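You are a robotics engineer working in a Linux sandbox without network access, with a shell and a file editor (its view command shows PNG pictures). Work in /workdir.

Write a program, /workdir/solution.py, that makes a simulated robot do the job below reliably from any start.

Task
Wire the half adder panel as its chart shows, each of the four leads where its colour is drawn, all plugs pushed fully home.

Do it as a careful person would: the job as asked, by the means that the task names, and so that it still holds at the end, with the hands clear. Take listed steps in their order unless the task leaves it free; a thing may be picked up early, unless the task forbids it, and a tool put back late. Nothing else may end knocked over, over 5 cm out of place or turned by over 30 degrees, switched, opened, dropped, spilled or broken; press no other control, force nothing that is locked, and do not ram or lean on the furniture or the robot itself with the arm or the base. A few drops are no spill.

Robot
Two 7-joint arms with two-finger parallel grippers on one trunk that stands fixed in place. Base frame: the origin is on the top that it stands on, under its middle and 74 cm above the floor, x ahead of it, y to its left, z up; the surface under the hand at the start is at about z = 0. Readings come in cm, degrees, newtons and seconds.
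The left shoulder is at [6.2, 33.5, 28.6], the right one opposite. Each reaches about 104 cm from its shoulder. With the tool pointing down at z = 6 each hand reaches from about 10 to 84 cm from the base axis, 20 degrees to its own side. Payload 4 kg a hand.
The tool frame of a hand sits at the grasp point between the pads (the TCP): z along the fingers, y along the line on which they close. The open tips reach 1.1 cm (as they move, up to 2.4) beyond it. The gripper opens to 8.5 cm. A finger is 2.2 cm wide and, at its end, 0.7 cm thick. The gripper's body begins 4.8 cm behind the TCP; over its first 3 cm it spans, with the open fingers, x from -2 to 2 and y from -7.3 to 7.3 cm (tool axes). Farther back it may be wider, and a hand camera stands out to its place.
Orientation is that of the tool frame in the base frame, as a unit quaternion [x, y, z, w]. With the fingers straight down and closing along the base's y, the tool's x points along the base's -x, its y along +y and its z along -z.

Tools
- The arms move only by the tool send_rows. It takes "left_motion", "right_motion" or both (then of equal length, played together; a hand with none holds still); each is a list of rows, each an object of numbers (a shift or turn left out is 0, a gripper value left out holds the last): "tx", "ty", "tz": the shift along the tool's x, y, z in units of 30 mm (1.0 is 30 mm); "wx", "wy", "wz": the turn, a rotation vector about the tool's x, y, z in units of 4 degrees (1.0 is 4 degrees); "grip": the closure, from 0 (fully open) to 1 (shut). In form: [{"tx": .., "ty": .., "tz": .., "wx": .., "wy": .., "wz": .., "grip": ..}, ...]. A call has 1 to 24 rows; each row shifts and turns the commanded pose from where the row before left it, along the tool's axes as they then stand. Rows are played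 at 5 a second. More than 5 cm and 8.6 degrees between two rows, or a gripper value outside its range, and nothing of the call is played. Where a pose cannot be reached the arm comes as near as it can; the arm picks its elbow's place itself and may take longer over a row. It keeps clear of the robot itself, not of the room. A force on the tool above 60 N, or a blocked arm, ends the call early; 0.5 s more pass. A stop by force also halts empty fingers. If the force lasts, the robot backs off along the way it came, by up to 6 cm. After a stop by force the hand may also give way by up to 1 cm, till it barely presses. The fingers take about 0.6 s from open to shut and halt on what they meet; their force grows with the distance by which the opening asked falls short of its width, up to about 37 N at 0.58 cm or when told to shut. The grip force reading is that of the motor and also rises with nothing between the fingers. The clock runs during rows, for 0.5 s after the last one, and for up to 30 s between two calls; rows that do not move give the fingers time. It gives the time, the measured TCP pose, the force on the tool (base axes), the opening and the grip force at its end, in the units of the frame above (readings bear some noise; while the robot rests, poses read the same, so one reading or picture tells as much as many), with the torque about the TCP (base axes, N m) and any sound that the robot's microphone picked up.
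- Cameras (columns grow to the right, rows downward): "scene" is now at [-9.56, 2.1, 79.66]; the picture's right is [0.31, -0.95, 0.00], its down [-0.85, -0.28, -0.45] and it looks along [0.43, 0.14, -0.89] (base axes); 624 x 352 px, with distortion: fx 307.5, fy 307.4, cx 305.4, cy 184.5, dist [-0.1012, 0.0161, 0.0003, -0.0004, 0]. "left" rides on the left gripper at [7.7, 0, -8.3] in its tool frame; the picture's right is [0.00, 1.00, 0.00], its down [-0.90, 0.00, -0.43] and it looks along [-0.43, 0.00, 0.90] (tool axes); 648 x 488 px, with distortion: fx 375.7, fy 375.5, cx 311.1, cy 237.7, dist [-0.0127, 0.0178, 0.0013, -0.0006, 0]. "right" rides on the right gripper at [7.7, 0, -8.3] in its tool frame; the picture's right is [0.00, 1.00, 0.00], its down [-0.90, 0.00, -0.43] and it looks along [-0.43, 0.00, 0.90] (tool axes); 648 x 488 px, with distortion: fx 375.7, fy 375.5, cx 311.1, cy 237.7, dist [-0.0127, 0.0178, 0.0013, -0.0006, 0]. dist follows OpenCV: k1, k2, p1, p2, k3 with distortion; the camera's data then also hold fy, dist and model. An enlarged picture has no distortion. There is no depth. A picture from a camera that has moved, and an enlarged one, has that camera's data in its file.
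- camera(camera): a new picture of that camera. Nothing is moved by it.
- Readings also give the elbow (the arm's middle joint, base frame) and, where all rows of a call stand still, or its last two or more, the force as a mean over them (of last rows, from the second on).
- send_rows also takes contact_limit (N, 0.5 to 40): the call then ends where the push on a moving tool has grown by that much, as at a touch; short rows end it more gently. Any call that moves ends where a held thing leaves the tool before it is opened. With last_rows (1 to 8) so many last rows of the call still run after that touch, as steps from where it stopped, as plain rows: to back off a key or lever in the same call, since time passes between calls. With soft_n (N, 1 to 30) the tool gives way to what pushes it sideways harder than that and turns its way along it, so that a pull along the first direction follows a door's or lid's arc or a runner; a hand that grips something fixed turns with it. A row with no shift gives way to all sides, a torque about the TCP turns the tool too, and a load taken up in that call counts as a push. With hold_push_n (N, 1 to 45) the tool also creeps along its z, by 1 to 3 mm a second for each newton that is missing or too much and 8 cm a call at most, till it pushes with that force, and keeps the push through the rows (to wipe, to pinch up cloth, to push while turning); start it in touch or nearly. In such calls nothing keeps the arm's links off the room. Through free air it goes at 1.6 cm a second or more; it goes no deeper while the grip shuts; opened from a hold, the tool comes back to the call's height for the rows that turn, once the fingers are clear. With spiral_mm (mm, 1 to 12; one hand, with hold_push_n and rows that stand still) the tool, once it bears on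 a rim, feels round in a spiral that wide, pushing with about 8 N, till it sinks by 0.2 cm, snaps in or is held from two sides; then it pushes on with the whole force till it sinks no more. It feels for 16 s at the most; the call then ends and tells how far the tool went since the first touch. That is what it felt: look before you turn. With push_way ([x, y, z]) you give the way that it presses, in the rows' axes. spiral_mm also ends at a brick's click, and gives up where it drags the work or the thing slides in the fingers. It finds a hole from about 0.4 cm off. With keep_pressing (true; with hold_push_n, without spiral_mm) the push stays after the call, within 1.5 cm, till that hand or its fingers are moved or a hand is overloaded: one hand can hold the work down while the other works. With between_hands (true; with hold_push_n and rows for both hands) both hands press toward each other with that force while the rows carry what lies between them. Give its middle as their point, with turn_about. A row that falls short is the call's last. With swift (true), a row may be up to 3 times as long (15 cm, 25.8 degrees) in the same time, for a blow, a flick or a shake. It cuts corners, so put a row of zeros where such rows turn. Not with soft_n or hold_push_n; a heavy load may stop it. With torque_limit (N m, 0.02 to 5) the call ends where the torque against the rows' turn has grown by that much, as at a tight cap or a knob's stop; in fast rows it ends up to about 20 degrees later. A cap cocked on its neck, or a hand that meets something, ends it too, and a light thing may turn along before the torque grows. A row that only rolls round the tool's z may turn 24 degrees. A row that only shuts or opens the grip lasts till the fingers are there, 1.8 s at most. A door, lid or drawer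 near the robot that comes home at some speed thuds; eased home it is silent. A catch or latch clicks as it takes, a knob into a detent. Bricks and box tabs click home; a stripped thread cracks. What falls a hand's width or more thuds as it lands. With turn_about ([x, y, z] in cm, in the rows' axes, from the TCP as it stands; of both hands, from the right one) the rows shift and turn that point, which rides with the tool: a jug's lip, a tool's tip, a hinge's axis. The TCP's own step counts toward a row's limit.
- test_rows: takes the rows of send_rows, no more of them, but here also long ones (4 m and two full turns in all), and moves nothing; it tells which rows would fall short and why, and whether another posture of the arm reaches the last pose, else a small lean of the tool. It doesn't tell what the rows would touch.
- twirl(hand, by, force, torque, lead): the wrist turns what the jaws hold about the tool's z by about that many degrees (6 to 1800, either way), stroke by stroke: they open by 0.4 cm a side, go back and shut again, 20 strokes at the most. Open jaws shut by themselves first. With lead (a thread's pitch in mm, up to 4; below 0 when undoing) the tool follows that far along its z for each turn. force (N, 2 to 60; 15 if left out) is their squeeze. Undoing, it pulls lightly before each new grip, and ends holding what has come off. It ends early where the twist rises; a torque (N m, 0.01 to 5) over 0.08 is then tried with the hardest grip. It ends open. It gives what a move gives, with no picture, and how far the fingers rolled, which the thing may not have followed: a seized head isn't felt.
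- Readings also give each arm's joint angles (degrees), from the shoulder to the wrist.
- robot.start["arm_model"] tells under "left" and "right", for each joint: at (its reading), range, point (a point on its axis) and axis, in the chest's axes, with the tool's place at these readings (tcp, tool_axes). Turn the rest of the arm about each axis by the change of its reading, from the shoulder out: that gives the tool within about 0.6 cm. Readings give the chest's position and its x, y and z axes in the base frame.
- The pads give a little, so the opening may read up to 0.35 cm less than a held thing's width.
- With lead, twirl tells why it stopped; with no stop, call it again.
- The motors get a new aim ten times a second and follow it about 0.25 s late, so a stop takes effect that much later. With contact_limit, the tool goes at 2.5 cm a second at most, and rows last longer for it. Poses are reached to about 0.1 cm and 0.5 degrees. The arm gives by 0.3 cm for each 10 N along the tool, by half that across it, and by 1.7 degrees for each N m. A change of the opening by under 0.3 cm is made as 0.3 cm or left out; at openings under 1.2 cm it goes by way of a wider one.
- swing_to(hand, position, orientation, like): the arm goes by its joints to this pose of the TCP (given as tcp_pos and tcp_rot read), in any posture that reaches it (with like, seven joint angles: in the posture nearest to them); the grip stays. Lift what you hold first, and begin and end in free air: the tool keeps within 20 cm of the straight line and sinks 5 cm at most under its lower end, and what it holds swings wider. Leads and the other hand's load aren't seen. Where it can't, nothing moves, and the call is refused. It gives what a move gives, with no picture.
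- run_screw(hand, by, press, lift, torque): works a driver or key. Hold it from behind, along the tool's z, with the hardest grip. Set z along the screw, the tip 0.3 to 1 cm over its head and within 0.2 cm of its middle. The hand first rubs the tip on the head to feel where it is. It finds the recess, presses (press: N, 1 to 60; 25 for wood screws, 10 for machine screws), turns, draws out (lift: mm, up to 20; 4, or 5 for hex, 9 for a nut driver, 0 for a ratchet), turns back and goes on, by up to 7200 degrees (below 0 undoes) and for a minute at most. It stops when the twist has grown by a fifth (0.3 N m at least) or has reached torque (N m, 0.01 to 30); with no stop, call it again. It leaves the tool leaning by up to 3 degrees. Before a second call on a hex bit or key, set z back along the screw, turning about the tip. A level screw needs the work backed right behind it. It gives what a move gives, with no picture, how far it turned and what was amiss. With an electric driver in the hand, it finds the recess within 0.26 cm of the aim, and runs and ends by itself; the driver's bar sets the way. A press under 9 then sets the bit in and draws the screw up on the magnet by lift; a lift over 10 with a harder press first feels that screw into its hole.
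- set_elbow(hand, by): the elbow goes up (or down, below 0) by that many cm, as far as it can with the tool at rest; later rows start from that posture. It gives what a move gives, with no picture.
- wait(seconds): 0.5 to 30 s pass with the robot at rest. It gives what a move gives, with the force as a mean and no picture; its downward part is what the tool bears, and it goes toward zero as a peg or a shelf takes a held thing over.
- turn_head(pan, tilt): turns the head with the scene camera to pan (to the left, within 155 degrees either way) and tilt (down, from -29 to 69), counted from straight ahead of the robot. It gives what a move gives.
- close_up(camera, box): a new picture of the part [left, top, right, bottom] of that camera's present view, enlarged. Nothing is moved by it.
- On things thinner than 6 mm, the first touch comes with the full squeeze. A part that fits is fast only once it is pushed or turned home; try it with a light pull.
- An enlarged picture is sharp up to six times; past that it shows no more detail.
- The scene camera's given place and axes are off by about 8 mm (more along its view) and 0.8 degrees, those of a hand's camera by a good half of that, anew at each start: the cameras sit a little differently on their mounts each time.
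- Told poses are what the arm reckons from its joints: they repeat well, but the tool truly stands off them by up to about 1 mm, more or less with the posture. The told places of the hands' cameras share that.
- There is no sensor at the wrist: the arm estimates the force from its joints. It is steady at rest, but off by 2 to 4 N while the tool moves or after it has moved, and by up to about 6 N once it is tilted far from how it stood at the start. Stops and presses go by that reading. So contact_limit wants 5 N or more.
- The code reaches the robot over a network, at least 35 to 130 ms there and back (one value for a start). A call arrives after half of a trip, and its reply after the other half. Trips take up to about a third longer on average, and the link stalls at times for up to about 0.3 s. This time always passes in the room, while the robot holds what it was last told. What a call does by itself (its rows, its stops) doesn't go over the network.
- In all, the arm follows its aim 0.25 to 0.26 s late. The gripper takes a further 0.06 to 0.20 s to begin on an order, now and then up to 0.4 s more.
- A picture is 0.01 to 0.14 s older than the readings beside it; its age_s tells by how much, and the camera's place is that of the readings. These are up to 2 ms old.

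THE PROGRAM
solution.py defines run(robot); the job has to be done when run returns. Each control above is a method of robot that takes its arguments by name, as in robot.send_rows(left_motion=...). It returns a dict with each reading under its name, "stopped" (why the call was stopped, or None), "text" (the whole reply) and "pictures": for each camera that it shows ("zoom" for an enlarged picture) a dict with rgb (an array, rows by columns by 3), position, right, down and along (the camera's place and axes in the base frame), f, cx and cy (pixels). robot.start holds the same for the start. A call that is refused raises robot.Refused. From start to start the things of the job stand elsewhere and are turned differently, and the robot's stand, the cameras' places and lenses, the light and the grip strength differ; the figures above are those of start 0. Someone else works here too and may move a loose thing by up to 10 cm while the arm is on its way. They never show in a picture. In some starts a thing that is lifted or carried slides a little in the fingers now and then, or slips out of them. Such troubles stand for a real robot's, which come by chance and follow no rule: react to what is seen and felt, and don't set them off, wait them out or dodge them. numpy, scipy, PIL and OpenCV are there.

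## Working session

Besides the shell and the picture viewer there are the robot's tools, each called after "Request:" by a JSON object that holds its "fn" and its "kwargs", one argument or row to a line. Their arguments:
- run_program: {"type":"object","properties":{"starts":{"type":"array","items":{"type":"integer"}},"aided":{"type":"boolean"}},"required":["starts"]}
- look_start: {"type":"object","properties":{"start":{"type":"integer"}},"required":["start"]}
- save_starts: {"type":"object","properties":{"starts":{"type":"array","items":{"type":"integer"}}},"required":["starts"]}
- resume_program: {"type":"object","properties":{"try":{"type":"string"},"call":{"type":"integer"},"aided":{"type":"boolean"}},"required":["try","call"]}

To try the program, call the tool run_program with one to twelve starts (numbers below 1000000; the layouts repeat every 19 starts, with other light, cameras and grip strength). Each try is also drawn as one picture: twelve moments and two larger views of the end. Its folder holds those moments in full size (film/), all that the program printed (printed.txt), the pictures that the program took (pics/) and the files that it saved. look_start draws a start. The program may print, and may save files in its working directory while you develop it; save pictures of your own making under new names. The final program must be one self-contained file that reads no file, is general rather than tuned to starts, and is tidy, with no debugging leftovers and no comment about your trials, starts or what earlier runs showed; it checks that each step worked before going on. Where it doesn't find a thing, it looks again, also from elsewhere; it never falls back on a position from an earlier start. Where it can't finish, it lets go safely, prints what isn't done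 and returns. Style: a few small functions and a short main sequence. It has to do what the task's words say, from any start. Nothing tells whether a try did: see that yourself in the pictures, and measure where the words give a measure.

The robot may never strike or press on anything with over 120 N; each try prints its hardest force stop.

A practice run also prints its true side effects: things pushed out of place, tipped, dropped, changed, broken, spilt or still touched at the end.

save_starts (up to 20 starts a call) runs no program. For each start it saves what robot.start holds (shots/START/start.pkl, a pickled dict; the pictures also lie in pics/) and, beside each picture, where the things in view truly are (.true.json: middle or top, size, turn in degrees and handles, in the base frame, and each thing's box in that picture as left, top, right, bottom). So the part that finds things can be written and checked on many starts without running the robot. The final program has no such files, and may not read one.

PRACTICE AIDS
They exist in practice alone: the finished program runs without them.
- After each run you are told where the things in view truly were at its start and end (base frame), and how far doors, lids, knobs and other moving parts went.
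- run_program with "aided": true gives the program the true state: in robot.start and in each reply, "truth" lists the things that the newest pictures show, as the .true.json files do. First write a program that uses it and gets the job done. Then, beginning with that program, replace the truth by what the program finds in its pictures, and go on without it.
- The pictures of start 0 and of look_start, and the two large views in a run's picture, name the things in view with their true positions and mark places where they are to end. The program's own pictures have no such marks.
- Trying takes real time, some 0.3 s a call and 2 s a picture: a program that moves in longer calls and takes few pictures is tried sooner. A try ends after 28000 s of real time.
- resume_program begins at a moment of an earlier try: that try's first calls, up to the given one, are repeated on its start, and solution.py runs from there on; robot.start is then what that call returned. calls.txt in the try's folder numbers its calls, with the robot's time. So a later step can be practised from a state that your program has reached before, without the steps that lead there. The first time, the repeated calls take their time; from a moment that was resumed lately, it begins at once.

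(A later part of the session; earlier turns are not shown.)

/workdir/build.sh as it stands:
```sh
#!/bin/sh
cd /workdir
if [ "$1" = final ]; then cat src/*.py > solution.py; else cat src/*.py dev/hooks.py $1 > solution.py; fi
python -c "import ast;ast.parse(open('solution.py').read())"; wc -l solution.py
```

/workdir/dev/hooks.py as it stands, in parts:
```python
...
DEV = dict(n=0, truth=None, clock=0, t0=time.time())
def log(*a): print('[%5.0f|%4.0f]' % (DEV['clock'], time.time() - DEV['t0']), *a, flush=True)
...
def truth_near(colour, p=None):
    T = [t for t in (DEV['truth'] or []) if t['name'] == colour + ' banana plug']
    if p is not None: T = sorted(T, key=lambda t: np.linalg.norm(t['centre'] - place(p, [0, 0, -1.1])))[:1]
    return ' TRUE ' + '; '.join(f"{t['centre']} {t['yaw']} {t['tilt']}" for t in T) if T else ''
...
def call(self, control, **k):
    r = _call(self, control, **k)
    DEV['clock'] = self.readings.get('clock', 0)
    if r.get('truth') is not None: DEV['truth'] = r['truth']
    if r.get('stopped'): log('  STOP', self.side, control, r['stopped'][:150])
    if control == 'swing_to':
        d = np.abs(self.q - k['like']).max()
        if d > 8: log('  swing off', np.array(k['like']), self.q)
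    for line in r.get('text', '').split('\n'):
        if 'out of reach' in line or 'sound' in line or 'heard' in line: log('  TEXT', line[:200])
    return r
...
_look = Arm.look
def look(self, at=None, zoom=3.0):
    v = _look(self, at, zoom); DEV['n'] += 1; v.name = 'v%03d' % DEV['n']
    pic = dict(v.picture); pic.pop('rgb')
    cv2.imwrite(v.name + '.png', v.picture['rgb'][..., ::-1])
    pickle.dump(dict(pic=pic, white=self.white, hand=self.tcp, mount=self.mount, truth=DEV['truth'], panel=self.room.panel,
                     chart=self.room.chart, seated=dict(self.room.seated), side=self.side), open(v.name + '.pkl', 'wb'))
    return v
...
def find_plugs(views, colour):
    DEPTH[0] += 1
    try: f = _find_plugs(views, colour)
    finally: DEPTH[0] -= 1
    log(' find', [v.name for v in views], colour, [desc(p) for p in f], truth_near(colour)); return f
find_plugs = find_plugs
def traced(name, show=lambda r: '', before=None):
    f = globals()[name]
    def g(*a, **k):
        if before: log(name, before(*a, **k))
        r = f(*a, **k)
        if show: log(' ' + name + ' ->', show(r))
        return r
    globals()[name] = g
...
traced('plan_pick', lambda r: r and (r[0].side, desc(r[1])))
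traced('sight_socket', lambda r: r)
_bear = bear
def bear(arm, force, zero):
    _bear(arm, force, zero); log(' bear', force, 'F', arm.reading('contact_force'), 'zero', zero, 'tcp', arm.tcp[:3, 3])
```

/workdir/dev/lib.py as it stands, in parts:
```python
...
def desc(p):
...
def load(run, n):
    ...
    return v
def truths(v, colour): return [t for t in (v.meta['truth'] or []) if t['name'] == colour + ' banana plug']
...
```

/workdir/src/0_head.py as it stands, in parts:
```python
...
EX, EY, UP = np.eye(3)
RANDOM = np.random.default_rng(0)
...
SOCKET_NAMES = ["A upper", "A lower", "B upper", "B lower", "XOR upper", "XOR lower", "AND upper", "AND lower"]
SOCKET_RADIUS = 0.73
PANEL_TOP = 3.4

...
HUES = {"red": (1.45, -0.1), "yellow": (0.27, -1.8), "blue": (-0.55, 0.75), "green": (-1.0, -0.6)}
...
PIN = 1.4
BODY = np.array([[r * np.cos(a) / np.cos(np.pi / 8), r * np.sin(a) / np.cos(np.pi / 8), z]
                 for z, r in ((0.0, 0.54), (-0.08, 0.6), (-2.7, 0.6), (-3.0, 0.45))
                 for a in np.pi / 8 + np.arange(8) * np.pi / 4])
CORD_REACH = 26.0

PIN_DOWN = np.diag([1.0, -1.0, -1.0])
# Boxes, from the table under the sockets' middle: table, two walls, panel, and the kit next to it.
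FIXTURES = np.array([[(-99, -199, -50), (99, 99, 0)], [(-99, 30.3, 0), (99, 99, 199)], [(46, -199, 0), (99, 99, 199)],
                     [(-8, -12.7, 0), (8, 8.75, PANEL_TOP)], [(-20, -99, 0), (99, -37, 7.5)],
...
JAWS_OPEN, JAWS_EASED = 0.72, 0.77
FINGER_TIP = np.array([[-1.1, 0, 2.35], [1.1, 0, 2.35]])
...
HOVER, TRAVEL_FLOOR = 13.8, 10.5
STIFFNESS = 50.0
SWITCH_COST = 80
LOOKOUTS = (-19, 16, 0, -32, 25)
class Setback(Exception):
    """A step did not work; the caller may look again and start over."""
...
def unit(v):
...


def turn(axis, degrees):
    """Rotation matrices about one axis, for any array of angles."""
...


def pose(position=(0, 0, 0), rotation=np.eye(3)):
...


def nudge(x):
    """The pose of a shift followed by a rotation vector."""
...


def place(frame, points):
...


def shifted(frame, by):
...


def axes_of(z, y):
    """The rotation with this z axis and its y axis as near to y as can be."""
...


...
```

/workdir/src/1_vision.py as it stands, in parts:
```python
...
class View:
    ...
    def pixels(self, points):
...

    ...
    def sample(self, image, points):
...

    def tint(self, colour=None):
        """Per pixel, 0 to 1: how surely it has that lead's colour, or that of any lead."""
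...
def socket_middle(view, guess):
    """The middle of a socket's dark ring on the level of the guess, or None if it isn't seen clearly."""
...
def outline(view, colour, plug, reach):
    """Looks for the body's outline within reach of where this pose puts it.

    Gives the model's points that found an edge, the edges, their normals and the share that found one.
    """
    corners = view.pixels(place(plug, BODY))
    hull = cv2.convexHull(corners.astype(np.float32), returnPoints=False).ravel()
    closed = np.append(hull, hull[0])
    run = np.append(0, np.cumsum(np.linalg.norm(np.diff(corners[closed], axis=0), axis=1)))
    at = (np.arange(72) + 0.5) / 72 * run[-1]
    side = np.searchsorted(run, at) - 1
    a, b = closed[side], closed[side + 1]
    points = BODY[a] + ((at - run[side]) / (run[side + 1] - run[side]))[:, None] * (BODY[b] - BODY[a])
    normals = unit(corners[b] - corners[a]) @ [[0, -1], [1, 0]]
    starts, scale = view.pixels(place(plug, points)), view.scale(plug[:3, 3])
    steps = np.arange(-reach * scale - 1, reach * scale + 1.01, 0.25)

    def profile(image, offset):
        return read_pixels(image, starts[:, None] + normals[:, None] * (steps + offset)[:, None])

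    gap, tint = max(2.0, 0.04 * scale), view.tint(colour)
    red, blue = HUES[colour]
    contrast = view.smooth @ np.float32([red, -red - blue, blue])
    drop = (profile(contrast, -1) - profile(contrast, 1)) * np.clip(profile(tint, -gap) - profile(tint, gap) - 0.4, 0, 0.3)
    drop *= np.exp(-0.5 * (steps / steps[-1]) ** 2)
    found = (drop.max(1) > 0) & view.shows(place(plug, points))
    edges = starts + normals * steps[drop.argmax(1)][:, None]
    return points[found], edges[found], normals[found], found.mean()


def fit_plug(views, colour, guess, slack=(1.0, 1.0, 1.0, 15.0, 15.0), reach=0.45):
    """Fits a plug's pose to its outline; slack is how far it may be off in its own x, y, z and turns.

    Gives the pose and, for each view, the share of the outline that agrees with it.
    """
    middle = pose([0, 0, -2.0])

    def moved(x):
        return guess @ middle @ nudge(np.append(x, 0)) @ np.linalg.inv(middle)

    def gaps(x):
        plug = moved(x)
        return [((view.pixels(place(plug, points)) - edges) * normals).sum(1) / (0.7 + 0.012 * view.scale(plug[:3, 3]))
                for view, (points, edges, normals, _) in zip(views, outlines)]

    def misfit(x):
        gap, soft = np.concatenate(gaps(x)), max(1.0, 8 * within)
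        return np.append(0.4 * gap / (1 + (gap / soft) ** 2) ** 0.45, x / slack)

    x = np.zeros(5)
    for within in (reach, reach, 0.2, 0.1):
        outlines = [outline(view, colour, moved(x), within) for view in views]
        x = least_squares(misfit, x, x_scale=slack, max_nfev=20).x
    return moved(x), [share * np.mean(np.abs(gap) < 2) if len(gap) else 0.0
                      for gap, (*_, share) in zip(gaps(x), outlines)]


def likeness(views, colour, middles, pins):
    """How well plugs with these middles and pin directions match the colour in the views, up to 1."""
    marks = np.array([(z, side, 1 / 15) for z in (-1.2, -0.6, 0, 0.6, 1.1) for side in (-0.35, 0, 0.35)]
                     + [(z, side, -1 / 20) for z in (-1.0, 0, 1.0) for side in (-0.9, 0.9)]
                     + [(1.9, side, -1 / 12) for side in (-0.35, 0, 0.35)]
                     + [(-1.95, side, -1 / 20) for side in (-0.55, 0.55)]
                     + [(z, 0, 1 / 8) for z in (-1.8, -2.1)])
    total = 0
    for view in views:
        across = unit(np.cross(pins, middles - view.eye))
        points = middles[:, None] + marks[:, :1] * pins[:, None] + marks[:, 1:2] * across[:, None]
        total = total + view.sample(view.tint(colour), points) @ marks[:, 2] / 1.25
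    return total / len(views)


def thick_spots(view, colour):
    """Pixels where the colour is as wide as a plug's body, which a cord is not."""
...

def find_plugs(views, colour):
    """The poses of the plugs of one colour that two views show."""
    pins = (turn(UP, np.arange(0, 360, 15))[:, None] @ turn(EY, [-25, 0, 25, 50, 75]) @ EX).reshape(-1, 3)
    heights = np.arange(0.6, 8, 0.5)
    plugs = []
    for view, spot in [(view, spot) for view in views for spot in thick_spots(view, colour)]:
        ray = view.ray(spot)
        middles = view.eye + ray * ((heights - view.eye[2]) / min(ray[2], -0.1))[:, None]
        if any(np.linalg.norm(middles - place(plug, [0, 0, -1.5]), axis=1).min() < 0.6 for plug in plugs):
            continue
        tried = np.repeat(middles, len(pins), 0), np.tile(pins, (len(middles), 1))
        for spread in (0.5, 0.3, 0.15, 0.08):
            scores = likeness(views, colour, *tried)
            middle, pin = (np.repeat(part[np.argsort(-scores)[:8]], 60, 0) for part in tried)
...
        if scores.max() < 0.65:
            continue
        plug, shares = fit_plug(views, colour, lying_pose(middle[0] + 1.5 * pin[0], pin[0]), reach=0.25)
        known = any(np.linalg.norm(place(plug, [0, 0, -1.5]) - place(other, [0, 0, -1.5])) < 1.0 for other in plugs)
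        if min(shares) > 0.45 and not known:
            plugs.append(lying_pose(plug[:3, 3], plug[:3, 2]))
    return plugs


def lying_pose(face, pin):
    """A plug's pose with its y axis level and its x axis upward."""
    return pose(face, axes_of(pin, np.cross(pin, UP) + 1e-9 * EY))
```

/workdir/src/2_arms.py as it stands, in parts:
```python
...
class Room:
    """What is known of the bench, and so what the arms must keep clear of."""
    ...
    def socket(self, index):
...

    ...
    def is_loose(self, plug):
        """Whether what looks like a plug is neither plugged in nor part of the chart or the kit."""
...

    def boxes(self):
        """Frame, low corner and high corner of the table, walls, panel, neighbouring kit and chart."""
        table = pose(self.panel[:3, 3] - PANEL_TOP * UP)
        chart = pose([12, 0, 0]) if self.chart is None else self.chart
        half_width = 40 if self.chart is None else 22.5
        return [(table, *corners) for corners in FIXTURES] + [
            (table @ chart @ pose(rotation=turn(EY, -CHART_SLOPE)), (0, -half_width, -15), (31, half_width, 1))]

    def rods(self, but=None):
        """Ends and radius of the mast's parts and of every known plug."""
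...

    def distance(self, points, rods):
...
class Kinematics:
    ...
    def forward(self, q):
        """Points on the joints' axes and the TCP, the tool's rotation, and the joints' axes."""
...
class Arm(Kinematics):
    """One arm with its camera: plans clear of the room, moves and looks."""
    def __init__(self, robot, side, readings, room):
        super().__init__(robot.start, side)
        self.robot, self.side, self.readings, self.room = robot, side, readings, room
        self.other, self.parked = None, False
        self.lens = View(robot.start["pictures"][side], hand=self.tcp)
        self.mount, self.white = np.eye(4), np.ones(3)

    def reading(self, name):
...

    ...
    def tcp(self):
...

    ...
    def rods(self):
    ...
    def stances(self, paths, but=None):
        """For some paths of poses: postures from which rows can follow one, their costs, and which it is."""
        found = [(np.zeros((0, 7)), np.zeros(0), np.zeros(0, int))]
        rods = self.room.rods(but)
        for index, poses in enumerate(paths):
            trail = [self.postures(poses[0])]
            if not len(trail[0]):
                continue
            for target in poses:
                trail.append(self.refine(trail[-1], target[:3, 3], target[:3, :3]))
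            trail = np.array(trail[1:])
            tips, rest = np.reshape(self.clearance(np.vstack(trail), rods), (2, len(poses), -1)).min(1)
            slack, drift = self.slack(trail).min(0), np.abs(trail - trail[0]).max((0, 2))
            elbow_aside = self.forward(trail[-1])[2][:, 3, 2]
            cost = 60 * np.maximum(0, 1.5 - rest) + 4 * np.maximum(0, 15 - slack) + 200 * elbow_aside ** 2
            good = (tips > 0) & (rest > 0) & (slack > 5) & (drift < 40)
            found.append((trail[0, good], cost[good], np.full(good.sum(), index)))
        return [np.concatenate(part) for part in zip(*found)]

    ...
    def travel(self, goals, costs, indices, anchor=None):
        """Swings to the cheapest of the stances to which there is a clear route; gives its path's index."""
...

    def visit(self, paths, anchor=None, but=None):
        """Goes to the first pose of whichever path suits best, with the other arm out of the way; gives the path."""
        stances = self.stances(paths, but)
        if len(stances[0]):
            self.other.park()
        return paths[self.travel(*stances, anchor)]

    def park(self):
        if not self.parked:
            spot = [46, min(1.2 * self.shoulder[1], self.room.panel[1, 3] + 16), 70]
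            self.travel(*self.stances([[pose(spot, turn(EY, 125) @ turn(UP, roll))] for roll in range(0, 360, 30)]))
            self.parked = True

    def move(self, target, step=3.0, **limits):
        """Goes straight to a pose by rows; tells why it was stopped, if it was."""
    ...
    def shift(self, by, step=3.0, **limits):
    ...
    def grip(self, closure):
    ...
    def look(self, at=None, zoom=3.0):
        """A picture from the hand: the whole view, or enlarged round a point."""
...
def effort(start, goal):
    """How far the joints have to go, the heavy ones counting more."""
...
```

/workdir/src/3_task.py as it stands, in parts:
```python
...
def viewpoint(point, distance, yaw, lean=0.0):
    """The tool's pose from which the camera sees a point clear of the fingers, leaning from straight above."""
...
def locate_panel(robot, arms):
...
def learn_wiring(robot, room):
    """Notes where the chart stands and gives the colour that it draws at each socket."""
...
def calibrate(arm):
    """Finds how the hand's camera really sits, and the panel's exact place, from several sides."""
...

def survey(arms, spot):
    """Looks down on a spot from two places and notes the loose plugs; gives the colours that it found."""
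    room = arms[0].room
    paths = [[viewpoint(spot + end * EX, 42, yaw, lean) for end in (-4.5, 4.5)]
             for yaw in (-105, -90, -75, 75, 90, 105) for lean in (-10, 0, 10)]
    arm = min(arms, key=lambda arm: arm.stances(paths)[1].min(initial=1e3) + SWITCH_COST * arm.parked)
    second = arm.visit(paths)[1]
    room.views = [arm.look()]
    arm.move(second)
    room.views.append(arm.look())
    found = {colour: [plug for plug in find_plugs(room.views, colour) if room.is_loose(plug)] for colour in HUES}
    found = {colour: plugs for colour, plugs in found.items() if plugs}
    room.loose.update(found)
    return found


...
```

View /workdir/pics/m.png

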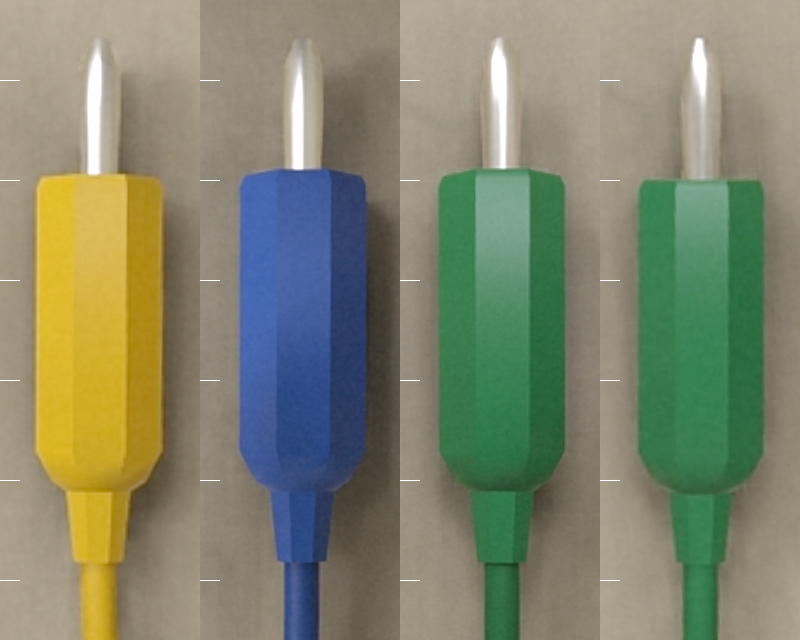

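```bash
cd /workdir; python - <<'E'
s=open('/workdir/src/0_head.py').read()
s=s.replace("((0.0, 0.54), (-0.08, 0.6), (-2.7, 0.6), (-3.0, 0.45))","((0.0, 0.55), (-0.08, 0.61), (-2.7, 0.61), (-3.0, 0.42))")
s=s.replace("CORD_REACH = 26.0\n","MIDDLE = np.array([0, 0, -1.5])\nCORD_REACH = 26.0\n")
s=s.replace("SOCKET_RADIUS = 0.73\n","ORDER = (4, 0, 1, 5, 2, 6, 7, 3)\nSOCKET_RADIUS = 0.73\n")
open('/workdir/src/0_head.py','w').write(s)

s=open('/workdir/src/1_vision.py').read()
a=s.index("def fit_plug("); b=s.index("def likeness(")
s=s[:a]+'''def fit_plug(views, colour, guess, slack=(1.0, 1.0, 1.0, 15.0, 15.0)):
    """Fits a plug's pose to its outline; slack is how far it may be off in its own x, y, z and turns.

    Gives the pose and, for each view, the share of the outline that agrees with it. The last unknown
    is how much stouter the body looks, from blur or from how it is rolled.
    """
    def moved(x):
        return guess @ pose(MIDDLE) @ nudge(np.append(x[:5], 0)) @ pose(-MIDDLE)

    def gaps(x):
        plug = moved(x)
        for view, (points, edges, normals, _) in zip(views, outlines):
            scale = view.scale(plug[:3, 3])
            yield (((view.pixels(place(plug, points)) - edges) * normals).sum(1) + x[5] * scale) / (0.7 + 0.012 * scale)

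    def misfit(x):
        gap = np.concatenate(list(gaps(x)))
        return np.append(0.4 * gap / (1 + (gap / max(1.0, 8 * reach)) ** 2) ** 0.45, x / slack)

    x, slack = np.zeros(6), np.append(slack, 0.03)
    for reach in (0.45, 0.45, 0.2, 0.1):
        outlines = [outline(view, colour, moved(x), reach) for view in views]
        x = least_squares(misfit, x, x_scale=slack, max_nfev=20).x
    return moved(x), np.array([np.sum(np.abs(gap) < 2) / OUTLINE_POINTS for gap in gaps(x)])


'''+s[b:]
s=s.replace("(np.arange(72) + 0.5) / 72 * run[-1]","(np.arange(OUTLINE_POINTS) + 0.5) / OUTLINE_POINTS * run[-1]")
s=s.replace("normals[found], found.mean()","normals[found]").replace("(points, edges, normals, _)","(points, edges, normals)")
s=s.replace("Gives the model's points that found an edge, the edges, their normals and the share that found one.","Gives the model's points that found an edge, the edges and their normals.")
a=s.index("def find_plugs("); b=s.index("def lying_pose(")
s=s[:a]+'''def find_plugs(views, colour):
    """Rough poses of the plugs of one colour that two views show, the likeliest first."""
    pins = (turn(UP, np.arange(0, 360, 15))[:, None] @ turn(EY, [-25, 0, 25, 50, 75]) @ EX).reshape(-1, 3)
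    heights, found, plugs = np.arange(0.6, 7, 0.5), [], []
    for view, spot in [(view, spot) for view in views for spot in thick_spots(view, colour)]:
        ray = view.ray(spot)
        middles = view.eye + ray * ((heights - view.eye[2]) / min(ray[2], -0.1))[:, None]
        tried = np.repeat(middles, len(pins), 0), np.tile(pins, (len(middles), 1))
        for spread in (0.5, 0.3, 0.15, 0.08, 0.04):
            scores = likeness(views, colour, *tried) - 0.1 * np.abs(tried[1][:, 2])
            middle, pin = (np.repeat(part[np.argsort(-scores)[:8]], 60, 0) for part in tried)
            tried = (middle + RANDOM.normal(0, spread, middle.shape), unit(pin + RANDOM.normal(0, spread / 2, pin.shape)))
        found.append((scores.max(), middle[0], pin[0]))
    for score, middle, pin in sorted(found, key=lambda hit: -hit[0]):
        if score > 0.55 and all(np.linalg.norm(middle - place(plug, MIDDLE)) > 2.2 for plug in plugs):
            plugs.append(lying_pose(middle + 1.5 * pin, pin))
    return plugs


'''+s[b:]
open('/workdir/src/1_vision.py','w').write(s)
s=open('/workdir/src/0_head.py').read()
s=s.replace("MIDDLE = np.array([0, 0, -1.5])\n","MIDDLE = np.array([0, 0, -1.5])\nOUTLINE_POINTS = 72\n")
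open('/workdir/src/0_head.py','w').write(s)

s=open('/workdir/src/2_arms.py').read()
s=s.replace("place(plug, [0, 0, -1.5])","place(plug, MIDDLE)")
s=s.replace("        rods = self.room.rods(but)\n","        rods = self.room.rods(but) + (self.other.rods() if self.other.parked else [])\n")
s=s.replace('''            elbow_aside = self.forward(trail[-1])[2][:, 3, 2]
            cost = 60 * np.maximum(0, 1.5 - rest) + 4 * np.maximum(0, 15 - slack) + 200 * elbow_aside ** 2
''','''            awkward = 200 * self.forward(trail[-1])[2][:, 3, 2] ** 2 + 0.3 * np.abs(trail[-1, :, 2])
            cost = 60 * np.maximum(0, 1.5 - rest) + 4 * np.maximum(0, 15 - slack) + awkward
''')
s=s.replace('''        stances = self.stances(paths, but)
        if len(stances[0]):
            self.other.park()
        return paths[self.travel(*stances, anchor)]
''','''        self.other.park()
        return paths[self.travel(*self.stances(paths, but), anchor)]
''').replace("def visit(self, paths, anchor=None, but=None):","def visit(self, paths, anchor=None):").replace("self.stances(paths, but), anchor","self.stances(paths), anchor")
s=s.replace('''            self.travel(*self.stances([[pose(spot, turn(EY, 125) @ turn(UP, roll))] for roll in range(0, 360, 30)]))
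''','''            goals, costs, indices = self.stances([[pose(spot, turn(EY, 125) @ turn(UP, roll))] for roll in range(0, 360, 30)])
            self.travel(goals, 10 * costs, indices)
''')
s=s.replace('''    def boxes(self):''','''    def is_bare(self, points):
        """Whether the latest views show no lead at any of these points."""
        return np.min([view.sample(view.tint(), points) for view in self.views], 0).max() < 0.5

    def boxes(self):''')
open('/workdir/src/2_arms.py','w').write(s)

s=open('/workdir/src/3_task.py').read()
a=s.index("def survey(")
s=s[:a]+'''def look_down(arms, spot):
    """Takes two views of a spot from above with the handier arm; gives that arm and where it took the first."""
    paths = [[viewpoint(spot + end * EX, 42, yaw, lean) for end in (-5.5, 5.5)]
             for yaw in (-105, -90, -75, 75, 90, 105) for lean in (-10, 0, 10)]
    arm = min(arms, key=lambda arm: arm.stances(paths)[1].min(initial=1e3) + SWITCH_COST * arm.parked)
    first, second = arm.visit(paths)
    arm.room.views = [arm.look()]
    arm.move(second)
    arm.room.views.append(arm.look())
    return arm, first


def survey(arms, spot, colour):
    """Notes all loose plugs round a spot, and gives the exact poses of those of one colour."""
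    arm, first = look_down(arms, spot)
    room = arm.room
    seen = {name: [plug for plug in find_plugs(room.views, name) if room.is_loose(plug)] for name in HUES}
    middles = [place(plug, MIDDLE) for plug in seen[colour][:3]]
    close = [arm.look(middle, 5) for middle in middles]
    if middles:
        arm.move(first)
    seen[colour] = []
    for middle, view in zip(middles, close):
        views = [view, arm.look(middle, 5)]
        for rough in find_plugs(views, colour):
            if np.linalg.norm(place(rough, MIDDLE) - middle) < 1.8:
                plug, shares = fit_plug(views, colour, rough)
                if shares.min() > 0.4:
                    seen[colour].append(lying_pose(plug[:3, 3], plug[:3, 2]))
                    break
    room.loose.update({name: plugs for name, plugs in seen.items() if plugs})
    return seen[colour]


def search(arms, colour):
    """The loose plugs of one colour, looked for first where that lead was last seen."""
    room = arms[0].room
    middle = room.panel[:3, 3] * [1, 1, 0]
    last = np.mean([plug[1, 3] - middle[1] for plug in room.loose[colour]] or [0])
    for x in (-6, 3):
        for y in sorted(LOOKOUTS, key=lambda y: abs(y - np.clip(1.5 * last, -19, 16))):
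            plugs = survey(arms, middle + [x, y, 0], colour)
            if plugs:
                return plugs
    raise Setback(f"no loose {colour} plug was found")


# ---------------------------------------------------------------- taking a plug and laying it down

def grasp(tilt, flipped=False, roll=0.0, depth=0.5):
    """The tool's pose in the plug's frame, leaning from square to the plug toward its cord.

    The fingertips reach past the plug's axis by depth.
    """
    rotation = turn(EY, tilt - 90) @ turn(UP, 180 * flipped)
    tip = FINGER_TIP @ rotation.T
    return pose(rotation=turn(UP, roll)) @ pose([-depth - tip[:, 0].min(), 0, -1.37 - tip[:, 2].mean()], rotation)


def way_down(low):
    return [shifted(low, share * max(HOVER - low[2, 3], 8) * UP) for share in (1, 0.6, 0.25, 0)]


def pick_paths(plug, holds):
    """Two ways to the plug for each hold; they begin a little aside, where the camera gets a second view."""
    paths = [way_down(plug @ hold) for hold in holds]
    return [[path[0] @ pose([-3.5, side, -3.0])] + path for path in paths for side in (-3, 3)]


def socket_paths(socket, hold):
    """Ways into a socket from every side, each ending with the open hand drawn back."""
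    homes = [pose(socket, turn(UP, side) @ PIN_DOWN) @ hold for side in range(0, 360, 15)]
    return [way_down(home) + [home @ pose([0, 0, -4])] for home in homes]


def rolls(plug):
    """From which sides a plug may be taken: from above if it lies, from all round if it stands."""
    return range(0, 360, 30) if abs(plug[2, 2]) > 0.6 else [0]


def plan_pick(arms, plugs, socket):
    """The best arm, plug, holds and stances from which the plug can go straight on into the socket, or None."""
    plans = []
    for arm in arms:
        for tilt, penalty in ((45, 0), (50, 10), (40, 25)):
            ends, end_costs, _ = arm.stances(socket_paths(socket, grasp(tilt)))
            for plug in plugs if len(ends) else []:
                holds = [grasp(tilt, roll=roll) for roll in rolls(plug)]
                goals, costs, indices = arm.stances(pick_paths(plug, holds), plug)
                costs = 3 * (costs + (end_costs + effort(goals[:, None], ends)).min(1))
                total = (costs + effort(arm.q, goals)).min(initial=np.inf) / 3 + penalty + SWITCH_COST * arm.parked
                plans.append((total, arm, plug, holds, (goals, costs, indices)))
        if not arm.parked and min([plan[0] for plan in plans], default=np.inf) < 2 * SWITCH_COST:
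            break
    return best_of(plans)


def plan_rescue(arms, plugs):
    """Like plan_pick, but with any hold that will lift one of the plugs."""
    plans = []
    for arm in arms:
        for plug in plugs:
            holds = [grasp(tilt, flipped, roll, 0.3) for tilt in (30, 15, 0, -15, -30, -45) for flipped in (False, True)
                     for roll in {*rolls(plug), -15, 15}]
            goals, costs, indices = arm.stances(pick_paths(plug, holds), plug)
            costs = costs + 200 * np.abs([hold[0, 1] for hold in holds])[indices // 2]
            total = (costs + effort(arm.q, goals) / 3).min(initial=np.inf) + SWITCH_COST * arm.parked
            plans.append((total, arm, plug, holds, (goals, 3 * costs, indices)))
    return best_of(plans)


def best_of(plans):
    plans = [plan for plan in plans if plan[0] < np.inf]
    return min(plans, key=lambda plan: plan[0])[1:] if plans else None


def pick(colour, arm, plug, holds, stances):
    """Takes a plug and lifts it; the arm then knows its hold, which is the tool's pose in the plug's frame."""
    arm.other.park()
    hold = holds[arm.travel(*stances) // 2]
    arm.room.loose[colour] = [other for other in arm.room.loose[colour] if other is not plug]
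    views = [arm.look(place(plug, MIDDLE), 2.5)]
    for stage in (0, 2):
        if arm.move(way_down(plug @ hold)[stage], **({"contact_limit": 12} if stage else {})):
            raise Setback("something is in the way above the plug")
        views.append(arm.look(place(plug, MIDDLE), 2.2))
        seen, shares = fit_plug(views, colour, plug, (0.3, 0.5, 0.5, 8, 5))
        if shares[1:].min() < 0.4 or np.linalg.norm(seen[:3, 2] - plug[:3, 2]) > 0.25:
            raise Setback(f"the {colour} plug is not where it was seen")
        plug = seen
    if arm.move(plug @ hold, 0.3, contact_limit=8):
        arm.shift(0.1 * UP)
    for _ in range(2):
        held = np.linalg.inv(arm.tcp) @ plug
        if np.linalg.norm(np.linalg.inv(held)[:3, 3] - hold[:3, 3]) < 0.5 and holding(arm.grip(1.0)):
            break
        arm.grip(JAWS_OPEN)
        arm.shift(0.3 * UP)
    else:
        raise Setback("the fingers did not close on the plug alone")
    arm.hold = np.linalg.inv(pose(held[:3, 3] * [1, 0, 1], axes_of(unit(held[:3, 2] * [1, 0, 1]), held[1, 1] * EY)))
    if arm.move(way_down(arm.tcp)[0], contact_limit=20) or not holding(arm.reading("gripper_width")):
        raise Setback("the plug did not come up with the hand")


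def holding(width):
    return 1.05 < width < 1.45


def lay_down(arms, arm, colour):
    """Lays the held plug on a bare part of the table from where it is easy to take."""
    room, anchor = arm.room, arm.room.anchor(colour)
    spots = room.panel[:3, 3] * [1, 1, 0] + np.mgrid[-22:5:3, -28:25:3, 0.6:1].T.reshape(-1, 3)
    plugs = [lying_pose(spot, pin) for spot in spots for pin in turn(UP, [180, 150, 210, 115, 245]) @ EX]
    plugs.sort(key=lambda plug: np.linalg.norm(plug[:2, 3] - arm.tcp[:2, 3]))
    paths = []
    for plug in plugs:
        patch = place(plug, np.mgrid[-0.3:0, -2:2.1:0.25, -4:1.6:0.25].T.reshape(-1, 3))
        near = anchor is None or np.linalg.norm(plug[:3, 3] - anchor) < CORD_REACH - 3
        if near and len(paths) < 8 and room.distance(patch + UP, room.rods()).min() > 1.2 and room.is_bare(patch):
            costs = [each.stances(pick_paths(plug, [grasp(45)]))[1].min(initial=np.inf) for each in arms]
            if min(costs) < 50:
                paths.append(way_down(plug @ arm.hold))
    low = arm.visit(paths, anchor)[-1]
    arm.move(shifted(low, 0.1 * UP), contact_limit=8)
    withdraw(arm)


def withdraw(arm):
    """Lets go and draws the hand back and up."""
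    arm.hold = None
    arm.grip(JAWS_EASED)
    if arm.tcp[2, 3] < HOVER - 2:
        arm.move(arm.tcp @ pose([0, 0, -4]), contact_limit=12)
        arm.shift((HOVER + 1 - arm.tcp[2, 3]) * UP)
    arm.grip(JAWS_OPEN)


# ---------------------------------------------------------------- plugging in

def check_hold(arm, colour):
    """Looks how the plug sits between the fingers now; gives the view."""
    plug = arm.tcp @ np.linalg.inv(arm.hold)
    view = arm.look(place(plug, [0, 0, -0.7]), 2.2)
    plug, shares = fit_plug([view], colour, plug, (0.03, 0.1, 0.5, 2, 2))
    if shares.min() < 0.3 or not holding(arm.reading("gripper_width")):
        raise Setback("the plug has slipped")
    arm.hold = np.linalg.inv(plug) @ arm.tcp
    return view


def sight_socket(views, guess):
    """The point nearest to the lines of sight to a socket, drawn gently toward the guess."""
    weights, pulls = 0.02 * np.eye(3), 0.02 * guess
    for view in views:
        middle = socket_middle(view, guess)
        if middle is not None:
            ray = unit(middle - view.eye)
            across = np.eye(3) - np.outer(ray, ray)
            weights, pulls = weights + across, pulls + across @ middle
    return np.linalg.solve(weights, pulls)


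def enter(arm, colour, seat):
    """Brings the pin's tip into a socket; gives the plug's pose when home, as seen from close by."""
    def tip_at(height):
        return shifted(seat, (PIN + height) * UP) @ arm.hold

    views = [arm.look(seat[:3, 3], 3)]
    check_hold(arm, colour)
    arm.move(tip_at(1.0), contact_limit=12)
    seat = pose(sight_socket(views + [check_hold(arm, colour)], seat[:3, 3]), seat[:3, :3])
    for _ in range(4):
        arm.move(tip_at(0.3))
        arm.move(tip_at(0.2))
        arm.move(tip_at(-0.55), 0.07, contact_limit=11)
        eye = check_hold(arm, colour).eye
        plug = arm.tcp @ np.linalg.inv(arm.hold)
        tip = place(plug, [0, 0, PIN])
        if tip[2] < seat[2, 3] - 0.22:
            return seat
        # The tip bears on the panel, so its line of sight tells where it really is.
        touch = eye + (tip - eye) * (seat[2, 3] - eye[2]) / (tip[2] - eye[2])
        arm.hold = np.linalg.inv(shifted(plug, touch - tip)) @ arm.tcp
        arm.shift(0.6 * UP)
    raise Setback("the pin did not find the socket")


def bear(arm, force, zero):
    """Presses straight down, or eases off, till the plug bears that force."""
    for _ in range(10):
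        missing = force - (arm.reading("contact_force")[2] - zero)
        if abs(missing) < 2.5:
            break
        arm.shift(-missing / STIFFNESS * UP, 0.15)


def push_home(arm, colour, seat, zero):
    """Pushes a plug that stands in its socket and lets go, till it is seen to sit on the panel."""
    for force in (24, 29, 34):
        arm.grip(1.0) if arm.hold is None else None
        bear(arm, force, zero)
        bear(arm, 0, zero)
        arm.hold = None
        arm.grip(JAWS_EASED)
        plug, shares = fit_plug([arm.look(place(seat, MIDDLE), 2.2)], colour, seat, (0.02, 0.1, 0.5, 2, 1))
        if shares.min() > 0.4 and plug[2, 3] - seat[2, 3] < 0.06:
            return
        arm.move(plug @ grasp(45))
    raise Setback("the plug does not go home")


def plug_in(arms, colour, index):
    """Finds a loose plug of this colour, lays it handier if need be, and pushes it home in that socket."""
    room = arms[0].room
    for _ in range(3):
        plugs = search(arms, colour)
        arms = sorted(arms, key=lambda arm: arm.parked)
        plan = plan_pick(arms, plugs, room.socket(index))
        if plan:
            break
        plan = plan_rescue(arms, plugs)
        if not plan:
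            raise Setback(f"no hand can get at a {colour} plug")
        pick(colour, *plan)
        lay_down(arms, plan[0], colour)
    else:
        raise Setback(f"no {colour} plug lies so that it can be plugged in")
    arm = plan[0]
    pick(colour, *plan)
    home = arm.visit(socket_paths(room.socket(index), arm.hold), room.anchor(colour))[3]
    zero = arm.reading("contact_force")[2]
    seat = enter(arm, colour, home @ np.linalg.inv(arm.hold))
    push_home(arm, colour, seat, zero)
    room.seated[index] = colour
    withdraw(arm)


def recover(arms, colour):
    """After a setback: lays down what a hand still holds and takes the hands up."""
    for arm in arms:
        if arm.hold is not None and holding(arm.reading("gripper_width")):
            arm.move(way_down(arm.tcp)[0], contact_limit=25) if arm.tcp[2, 3] < HOVER - 2 else None
            lay_down(arms, arm, colour)
        elif not arm.parked:
            withdraw(arm)


def inspect(arms):
    """Looks the panel over and forgets every plug that is no longer home."""
    room = arms[0].room
    arm, first = look_down(arms, room.panel[:3, 3])
    views = [arm.look(room.panel[:3, 3], 3)]
    arm.move(first)
    views.append(arm.look(room.panel[:3, 3], 3))
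    for index, colour in list(room.seated.items()):
        plug, shares = fit_plug(views, colour, pose(room.socket(index), PIN_DOWN), (0.1, 0.1, 0.5, 1, 1))


# ---------------------------------------------------------------- the job

def run(robot):
    readings, room = dict(robot.start), Room(None)
    arms = [Arm(robot, side, readings, room) for side in ("left", "right")]
    arms[0].other, arms[1].other = arms[1], arms[0]
    room.panel = locate_panel(robot, arms)
    for arm in arms:
        arm.grip(JAWS_OPEN)
        arm.park()
    wiring = learn_wiring(robot, room)
    for arm in arms:
        calibrate(arm)
    for index in ORDER:
        for _ in range(3):
            try:
                plug_in(arms, wiring[index], index)
                break
            except Setback as setback:
                print(f"{SOCKET_NAMES[index]}: {setback}")
                recover(arms, wiring[index])
    inspect(arms)
    for arm in arms:
        arm.park()
'''
open('/workdir/src/3_task.py','w').write(s)
s=open('/workdir/src/2_arms.py').read()
s=s.replace("self.other, self.parked = None, False","self.other, self.parked, self.hold = None, False, None")
open('/workdir/src/2_arms.py','w').write(s)

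s=open('/workdir/dev/hooks.py').read()
s=s.replace("""    log(' find', [v.name for v in views], colour, [desc(p) for p in f], truth_near(colour)); return f""","""    g = [p for p in f if DEV['room'].is_loose(p)]
    if g and views[0].focal[0] < 400: log(' find', views[0].name, colour, [desc(p) for p in g], truth_near(colour))
    return f""")
s=s.replace("    v = _look(self, at, zoom);","    DEV['room'] = self.room; v = _look(self, at, zoom);")
s=s.replace("traced('sight_socket'","traced('plan_rescue', lambda r: r and (r[0].side, desc(r[1])))\ntraced('lay_down', None, lambda *a: '')\ntraced('sight_socket'")
s=s.replace("log('  TEXT', line[:200])","log('  TEXT', line[:200], r.get('heard'))")
s=s.replace("'F', arm.reading('contact_force'), 'zero', zero, 'tcp', arm.tcp[:3, 3])","'F', arm.reading('contact_force'), 'tcp', arm.tcp[:3, 3]) if force else None")
open('/workdir/dev/hooks.py','w').write(s)
E
./build.sh
cat > dev/u5.py <<'E'
exec(open('/workdir/dev/lib.py').read())
for a,b in ((7,8),(9,10),(17,18),(21,22),(36,37),(46,47),(66,67)):
    vs=[load('008',a),load('008',b)]; room=Room(vs[0].meta['panel']); room.chart=vs[0].meta['chart']; room.seated=vs[0].meta['seated']
    t=time.time()
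    for c in HUES:
        f=[p for p in find_plugs(vs,c) if room.is_loose(p)]
        if f: print(a,c,[desc(p) for p in f],[(t['centre'],t['yaw'],t['tilt']) for t in truths(vs[1],c)])
    print(time.time()-t)
E
python dev/u5.py
```

```text
1099 solution.py
7 red ['c=[16.22  2.55  1.69] yaw=-76.8 tilt=90.1', 'c=[17.11 -1.09  1.41] yaw=-81.2 tilt=89.9'] [([16.2, 2.7, 0.6], -79.0, 90), ([17.0, -1.2, 0.6], -79.0, 90)]
7 yellow ['c=[16.27 24.58  1.49] yaw=-98.4 tilt=90.0', 'c=[15.58 20.93  0.91] yaw=-97.8 tilt=90.0'] [([16.3, 25.1, 0.6], -98.0, 90), ([15.8, 21.2, 0.6], -98.0, 90)]
7 green ['c=[ 26.23 -11.37   1.32] yaw=-61.7 tilt=89.2', 'c=[24.67 -7.95  0.63] yaw=-65.2 tilt=89.8'] [([24.6, -7.9, 0.6], -66.0, 90), ([26.2, -11.6, 0.6], -66.0, 90)]
1.5753977298736572
9 red ['c=[16.16  2.55  1.6 ] yaw=-80.9 tilt=90.0', 'c=[16.85 -1.42  1.59] yaw=-76.0 tilt=90.1', 'c=[16.75  2.43  3.74] yaw=-76.3 tilt=92.0', 'c=[17.51 -1.23  3.74] yaw=-77.4 tilt=86.9', 'c=[ 23.95 -63.56  -0.21] yaw=-36.7 tilt=69.6'] [([16.2, 2.7, 0.6], -79.0, 90), ([17.0, -1.2, 0.6], -79.0, 90)]
9 green ['c=[ 26.14 -11.6    0.58] yaw=-65.3 tilt=90.1', 'c=[24.52 -7.96  0.47] yaw=-67.9 tilt=90.5'] [([24.6, -7.9, 0.6], -66.0, 90), ([26.2, -11.6, 0.6], -66.0, 90)]
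1.3005788326263428
17 red ['c=[17.57  4.53  4.98] yaw=-72.2 tilt=89.4'] [([16.2, 2.7, 0.6], -79.0, 90), ([17.0, -1.2, 0.6], -79.0, 90)]
17 yellow ['c=[16.36 24.96  1.59] yaw=-99.3 tilt=90.0', 'c=[15.78 21.03  1.6 ] yaw=-96.3 tilt=90.0'] [([16.3, 25.1, 0.6], -98.0, 90), ([15.8, 21.2, 0.6], -98.0, 90)]
17 blue ['c=[16.39 33.69  1.34] yaw=-112.4 tilt=90.0', 'c=[14.58 30.27  0.73] yaw=-112.9 tilt=90.0'] [([16.5, 34.0, 0.6], -114.0, 90), ([14.8, 30.4, 0.6], -114.0, 90)]
17 green ['c=[25.32 -8.39 -0.18] yaw=-32.3 tilt=61.5'] [([24.6, -7.9, 0.6], -66.0, 90), ([26.2, -11.6, 0.6], -66.0, 90)]
0.8135969638824463
21 red ['c=[15.67  2.82  1.14] yaw=-52.9 tilt=64.8', 'c=[16.48 -1.79 -0.11] yaw=-77.7 tilt=90.2'] [([16.2, 2.7, 0.6], -79.0, 90), ([17.0, -1.2, 0.6], -79.0, 90)]
21 yellow ['c=[16.55 25.04  2.18] yaw=-93.1 tilt=90.1', 'c=[16.01 21.29  1.59] yaw=-98.7 tilt=89.7'] [([16.3, 25.1, 0.6], -98.0, 90), ([15.8, 21.2, 0.6], -98.0, 90)]
21 blue ['c=[14.72 30.19  0.67] yaw=-111.2 tilt=90.0', 'c=[16.42 33.82  0.98] yaw=-112.2 tilt=90.0'] [([16.5, 34.0, 0.6], -114.0, 90), ([14.8, 30.4, 0.6], -114.0, 90)]
2.024785041809082
36 red ['c=[15.68  2.96  1.49] yaw=-48.7 tilt=59.2', 'c=[16.73 -1.26  0.57] yaw=-80.8 tilt=88.8'] [([16.2, 2.7, 0.6], -79.0, 90), ([17.0, -1.2, 0.6], -79.0, 90)]
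36 yellow ['c=[16.15 24.94  0.91] yaw=-99.9 tilt=90.4', 'c=[15.94 21.2   2.04] yaw=-96.8 tilt=89.7', 'c=[16.91 25.1   3.57] yaw=-98.7 tilt=94.2'] [([16.3, 24.9, 0.6], -99.0, 90), ([15.6, 21.0, 0.6], -95.0, 90)]
36 blue ['c=[24.99 24.91  0.63] yaw=-119.2 tilt=90.0'] [([25.3, 25.0, 1.0], -142.0, 68), ([34.7, 8.8, 4.5], -150.0, 1)]
1.511127233505249
46 red ['c=[17.37  4.14  4.1 ] yaw=-73.5 tilt=87.8'] [([16.2, 2.7, 0.6], -79.0, 90), ([17.0, -1.2, 0.6], -79.0, 90)]
46 yellow ['c=[16.23 24.82  1.14] yaw=-100.3 tilt=90.0', 'c=[15.74 20.77  1.56] yaw=-91.1 tilt=89.9'] [([16.3, 24.9, 0.6], -100.0, 90), ([15.6, 21.0, 0.6], -95.0, 90)]
46 green ['c=[25.37 -7.79  0.64] yaw=-31.9 tilt=58.3'] [([24.6, -7.9, 0.6], -66.0, 90), ([26.2, -11.6, 0.6], -66.0, 90)]
0.799405574798584
66 red ['c=[16.02  2.47  0.62] yaw=-78.6 tilt=90.0', 'c=[16.98 -1.42  0.84] yaw=-75.4 tilt=90.1', 'c=[22.    4.47 -0.02] yaw=-134.4 tilt=14.8'] [([16.2, 2.7, 0.6], -79.0, 90), ([17.0, -1.2, 0.6], -79.0, 90)]
66 blue ['c=[ 24.65 -29.46   0.11] yaw=-154.6 tilt=88.4'] [([30.3, 17.2, 4.5], -122.0, 1), ([34.7, 8.8, 4.5], -150.0, 1)]
66 green ['c=[23.58 -6.12  1.58] yaw=-48.4 tilt=90.0'] [([23.8, -6.2, 0.8], 140.0, 81), ([27.1, 8.8, 4.5], -105.0, 1)]
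1.6267647743225098
```

```bash
cd /workdir; python - <<'E'
s=open('/workdir/src/0_head.py').read()
a=s.index("FIXTURES ="); b=s.index("MAST =")
s=s[:a]+'''FIXTURES = np.array([[(-99, -199, -50), (99, 99, 0)], [(-99, 30.3, -50), (99, 99, 199)],
                     [(46, -199, -50), (99, 99, 199)], [(-8, -12.7, -50), (8, 8.75, PANEL_TOP)],
                     [(-20, -99, -50), (99, -37, 7.5)], [(-20, -99, -50), (99, -48, 14)], [(19, -99, -50), (99, -38, 28)]])
'''+s[b:]
open('/workdir/src/0_head.py','w').write(s)
s=open('/workdir/src/1_vision.py').read()
s=s.replace("- 0.1 * np.abs(tried[1][:, 2])","- 0.04 * np.abs(tried[1][:, 2]) - 0.015 * np.abs(tried[0][:, 2] - 0.6)")
s=s.replace('''        if score > 0.55 and all(np.linalg.norm(middle - place(plug, MIDDLE)) > 2.2 for plug in plugs):
''','''        apart = [np.linalg.norm(np.cross(place(plug, MIDDLE) - middle, unit(middle - view.eye)))
                 for plug in plugs for view in views]
        if score > 0.6 and min(apart, default=9) > 1.6:
''')
open('/workdir/src/1_vision.py','w').write(s)
s=open('/workdir/src/3_task.py').read()
s=s.replace("viewpoint(spot + end * EX, 42, yaw, lean) for end in (-5.5, 5.5)","viewpoint(spot + end * (2 * EX + EY), 42, yaw, lean) for end in (-2.5, 2.5)")
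open('/workdir/src/3_task.py','w').write(s)
E
python dev/u5.py | cut -c1-230; ./build.sh
```

```text
7 red ['c=[16.    2.68  0.59] yaw=-81.2 tilt=89.9', 'c=[16.82 -1.22  0.66] yaw=-79.5 tilt=90.0'] [([16.2, 2.7, 0.6], -79.0, 90), ([17.0, -1.2, 0.6], -79.0, 90)]
7 yellow ['c=[16.12 24.97  0.59] yaw=-97.7 tilt=90.6', 'c=[15.58 21.09  0.6 ] yaw=-97.8 tilt=89.5'] [([16.3, 25.1, 0.6], -98.0, 90), ([15.8, 21.2, 0.6], -98.0, 90)]
7 green ['c=[ 26.25 -11.4    1.17] yaw=-62.7 tilt=89.9'] [([24.6, -7.9, 0.6], -66.0, 90), ([26.2, -11.6, 0.6], -66.0, 90)]
1.87733793258667
9 red ['c=[16.03  2.54  0.6 ] yaw=-77.5 tilt=90.0', 'c=[16.69 -1.47  0.63] yaw=-76.2 tilt=90.0'] [([16.2, 2.7, 0.6], -79.0, 90), ([17.0, -1.2, 0.6], -79.0, 90)]
9 green ['c=[ 26.17 -11.67   0.48] yaw=-66.4 tilt=89.1', 'c=[24.52 -7.9   0.59] yaw=-69.7 tilt=91.3'] [([24.6, -7.9, 0.6], -66.0, 90), ([26.2, -11.6, 0.6], -66.0, 90)]
1.523073673248291
17 red ['c=[16.7   3.2   1.89] yaw=-78.8 tilt=94.2'] [([16.2, 2.7, 0.6], -79.0, 90), ([17.0, -1.2, 0.6], -79.0, 90)]
17 yellow ['c=[15.58 21.1   0.61] yaw=-98.3 tilt=90.0', 'c=[16.25 25.02  0.69] yaw=-99.2 tilt=90.1'] [([16.3, 25.1, 0.6], -98.0, 90), ([15.8, 21.2, 0.6], -98.0, 90)]
17 blue ['c=[16.32 33.78  0.6 ] yaw=-113.6 tilt=89.9', 'c=[14.58 30.29  0.59] yaw=-116.7 tilt=89.9'] [([16.5, 34.0, 0.6], -114.0, 90), ([14.8, 30.4, 0.6], -114.0, 90)]
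17 green ['c=[25.38 -7.76  0.13] yaw=-40.3 tilt=48.9'] [([24.6, -7.9, 0.6], -66.0, 90), ([26.2, -11.6, 0.6], -66.0, 90)]
0.8591971397399902
21 red ['c=[15.53  2.53  0.61] yaw=-55.8 tilt=64.1', 'c=[16.61 -1.    0.91] yaw=141.2 tilt=137.2'] [([16.2, 2.7, 0.6], -79.0, 90), ([17.0, -1.2, 0.6], -79.0, 90)]
21 yellow ['c=[16.31 25.06  0.59] yaw=-100.1 tilt=90.4', 'c=[15.58 21.13  0.64] yaw=-99.0 tilt=88.6'] [([16.3, 25.1, 0.6], -98.0, 90), ([15.8, 21.2, 0.6], -98.0, 90)]
21 blue ['c=[16.31 33.79  0.6 ] yaw=-112.9 tilt=90.0', 'c=[14.52 30.19  0.6 ] yaw=-112.1 tilt=90.0'] [([16.5, 34.0, 0.6], -114.0, 90), ([14.8, 30.4, 0.6], -114.0, 90)]
2.086439371109009
36 red ['c=[15.62  2.77  1.17] yaw=-49.4 tilt=60.7', 'c=[16.56 -1.36  0.45] yaw=-81.0 tilt=88.9'] [([16.2, 2.7, 0.6], -79.0, 90), ([17.0, -1.2, 0.6], -79.0, 90)]
36 yellow ['c=[16.14 24.73  0.62] yaw=-95.1 tilt=91.4', 'c=[15.52 20.91  0.6 ] yaw=-96.8 tilt=90.5'] [([16.3, 24.9, 0.6], -99.0, 90), ([15.6, 21.0, 0.6], -95.0, 90)]
36 blue ['c=[24.98 24.96  0.69] yaw=-119.3 tilt=89.6'] [([25.3, 25.0, 1.0], -142.0, 68), ([34.7, 8.8, 4.5], -150.0, 1)]
1.6194963455200195
46 red ['c=[16.35  2.69  0.73] yaw=-82.3 tilt=96.8'] [([16.2, 2.7, 0.6], -79.0, 90), ([17.0, -1.2, 0.6], -79.0, 90)]
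46 yellow ['c=[16.23 24.83  0.55] yaw=-99.6 tilt=89.8', 'c=[15.45 20.8   0.57] yaw=-93.3 tilt=88.9'] [([16.3, 24.9, 0.6], -100.0, 90), ([15.6, 21.0, 0.6], -95.0, 90)]
46 green ['c=[25.31 -7.62  0.42] yaw=-42.7 tilt=51.4'] [([24.6, -7.9, 0.6], -66.0, 90), ([26.2, -11.6, 0.6], -66.0, 90)]
0.8122060298919678
66 red ['c=[16.17  2.5   0.59] yaw=-77.4 tilt=90.2', 'c=[16.9  -1.47  0.63] yaw=-76.6 tilt=90.3'] [([16.2, 2.7, 0.6], -79.0, 90), ([17.0, -1.2, 0.6], -79.0, 90)]
66 green ['c=[23.47 -6.28  0.59] yaw=-49.5 tilt=89.1'] [([23.8, -6.2, 0.8], 140.0, 81), ([27.1, 8.8, 4.5], -105.0, 1)]
1.6659667491912842
1101 solution.py
```

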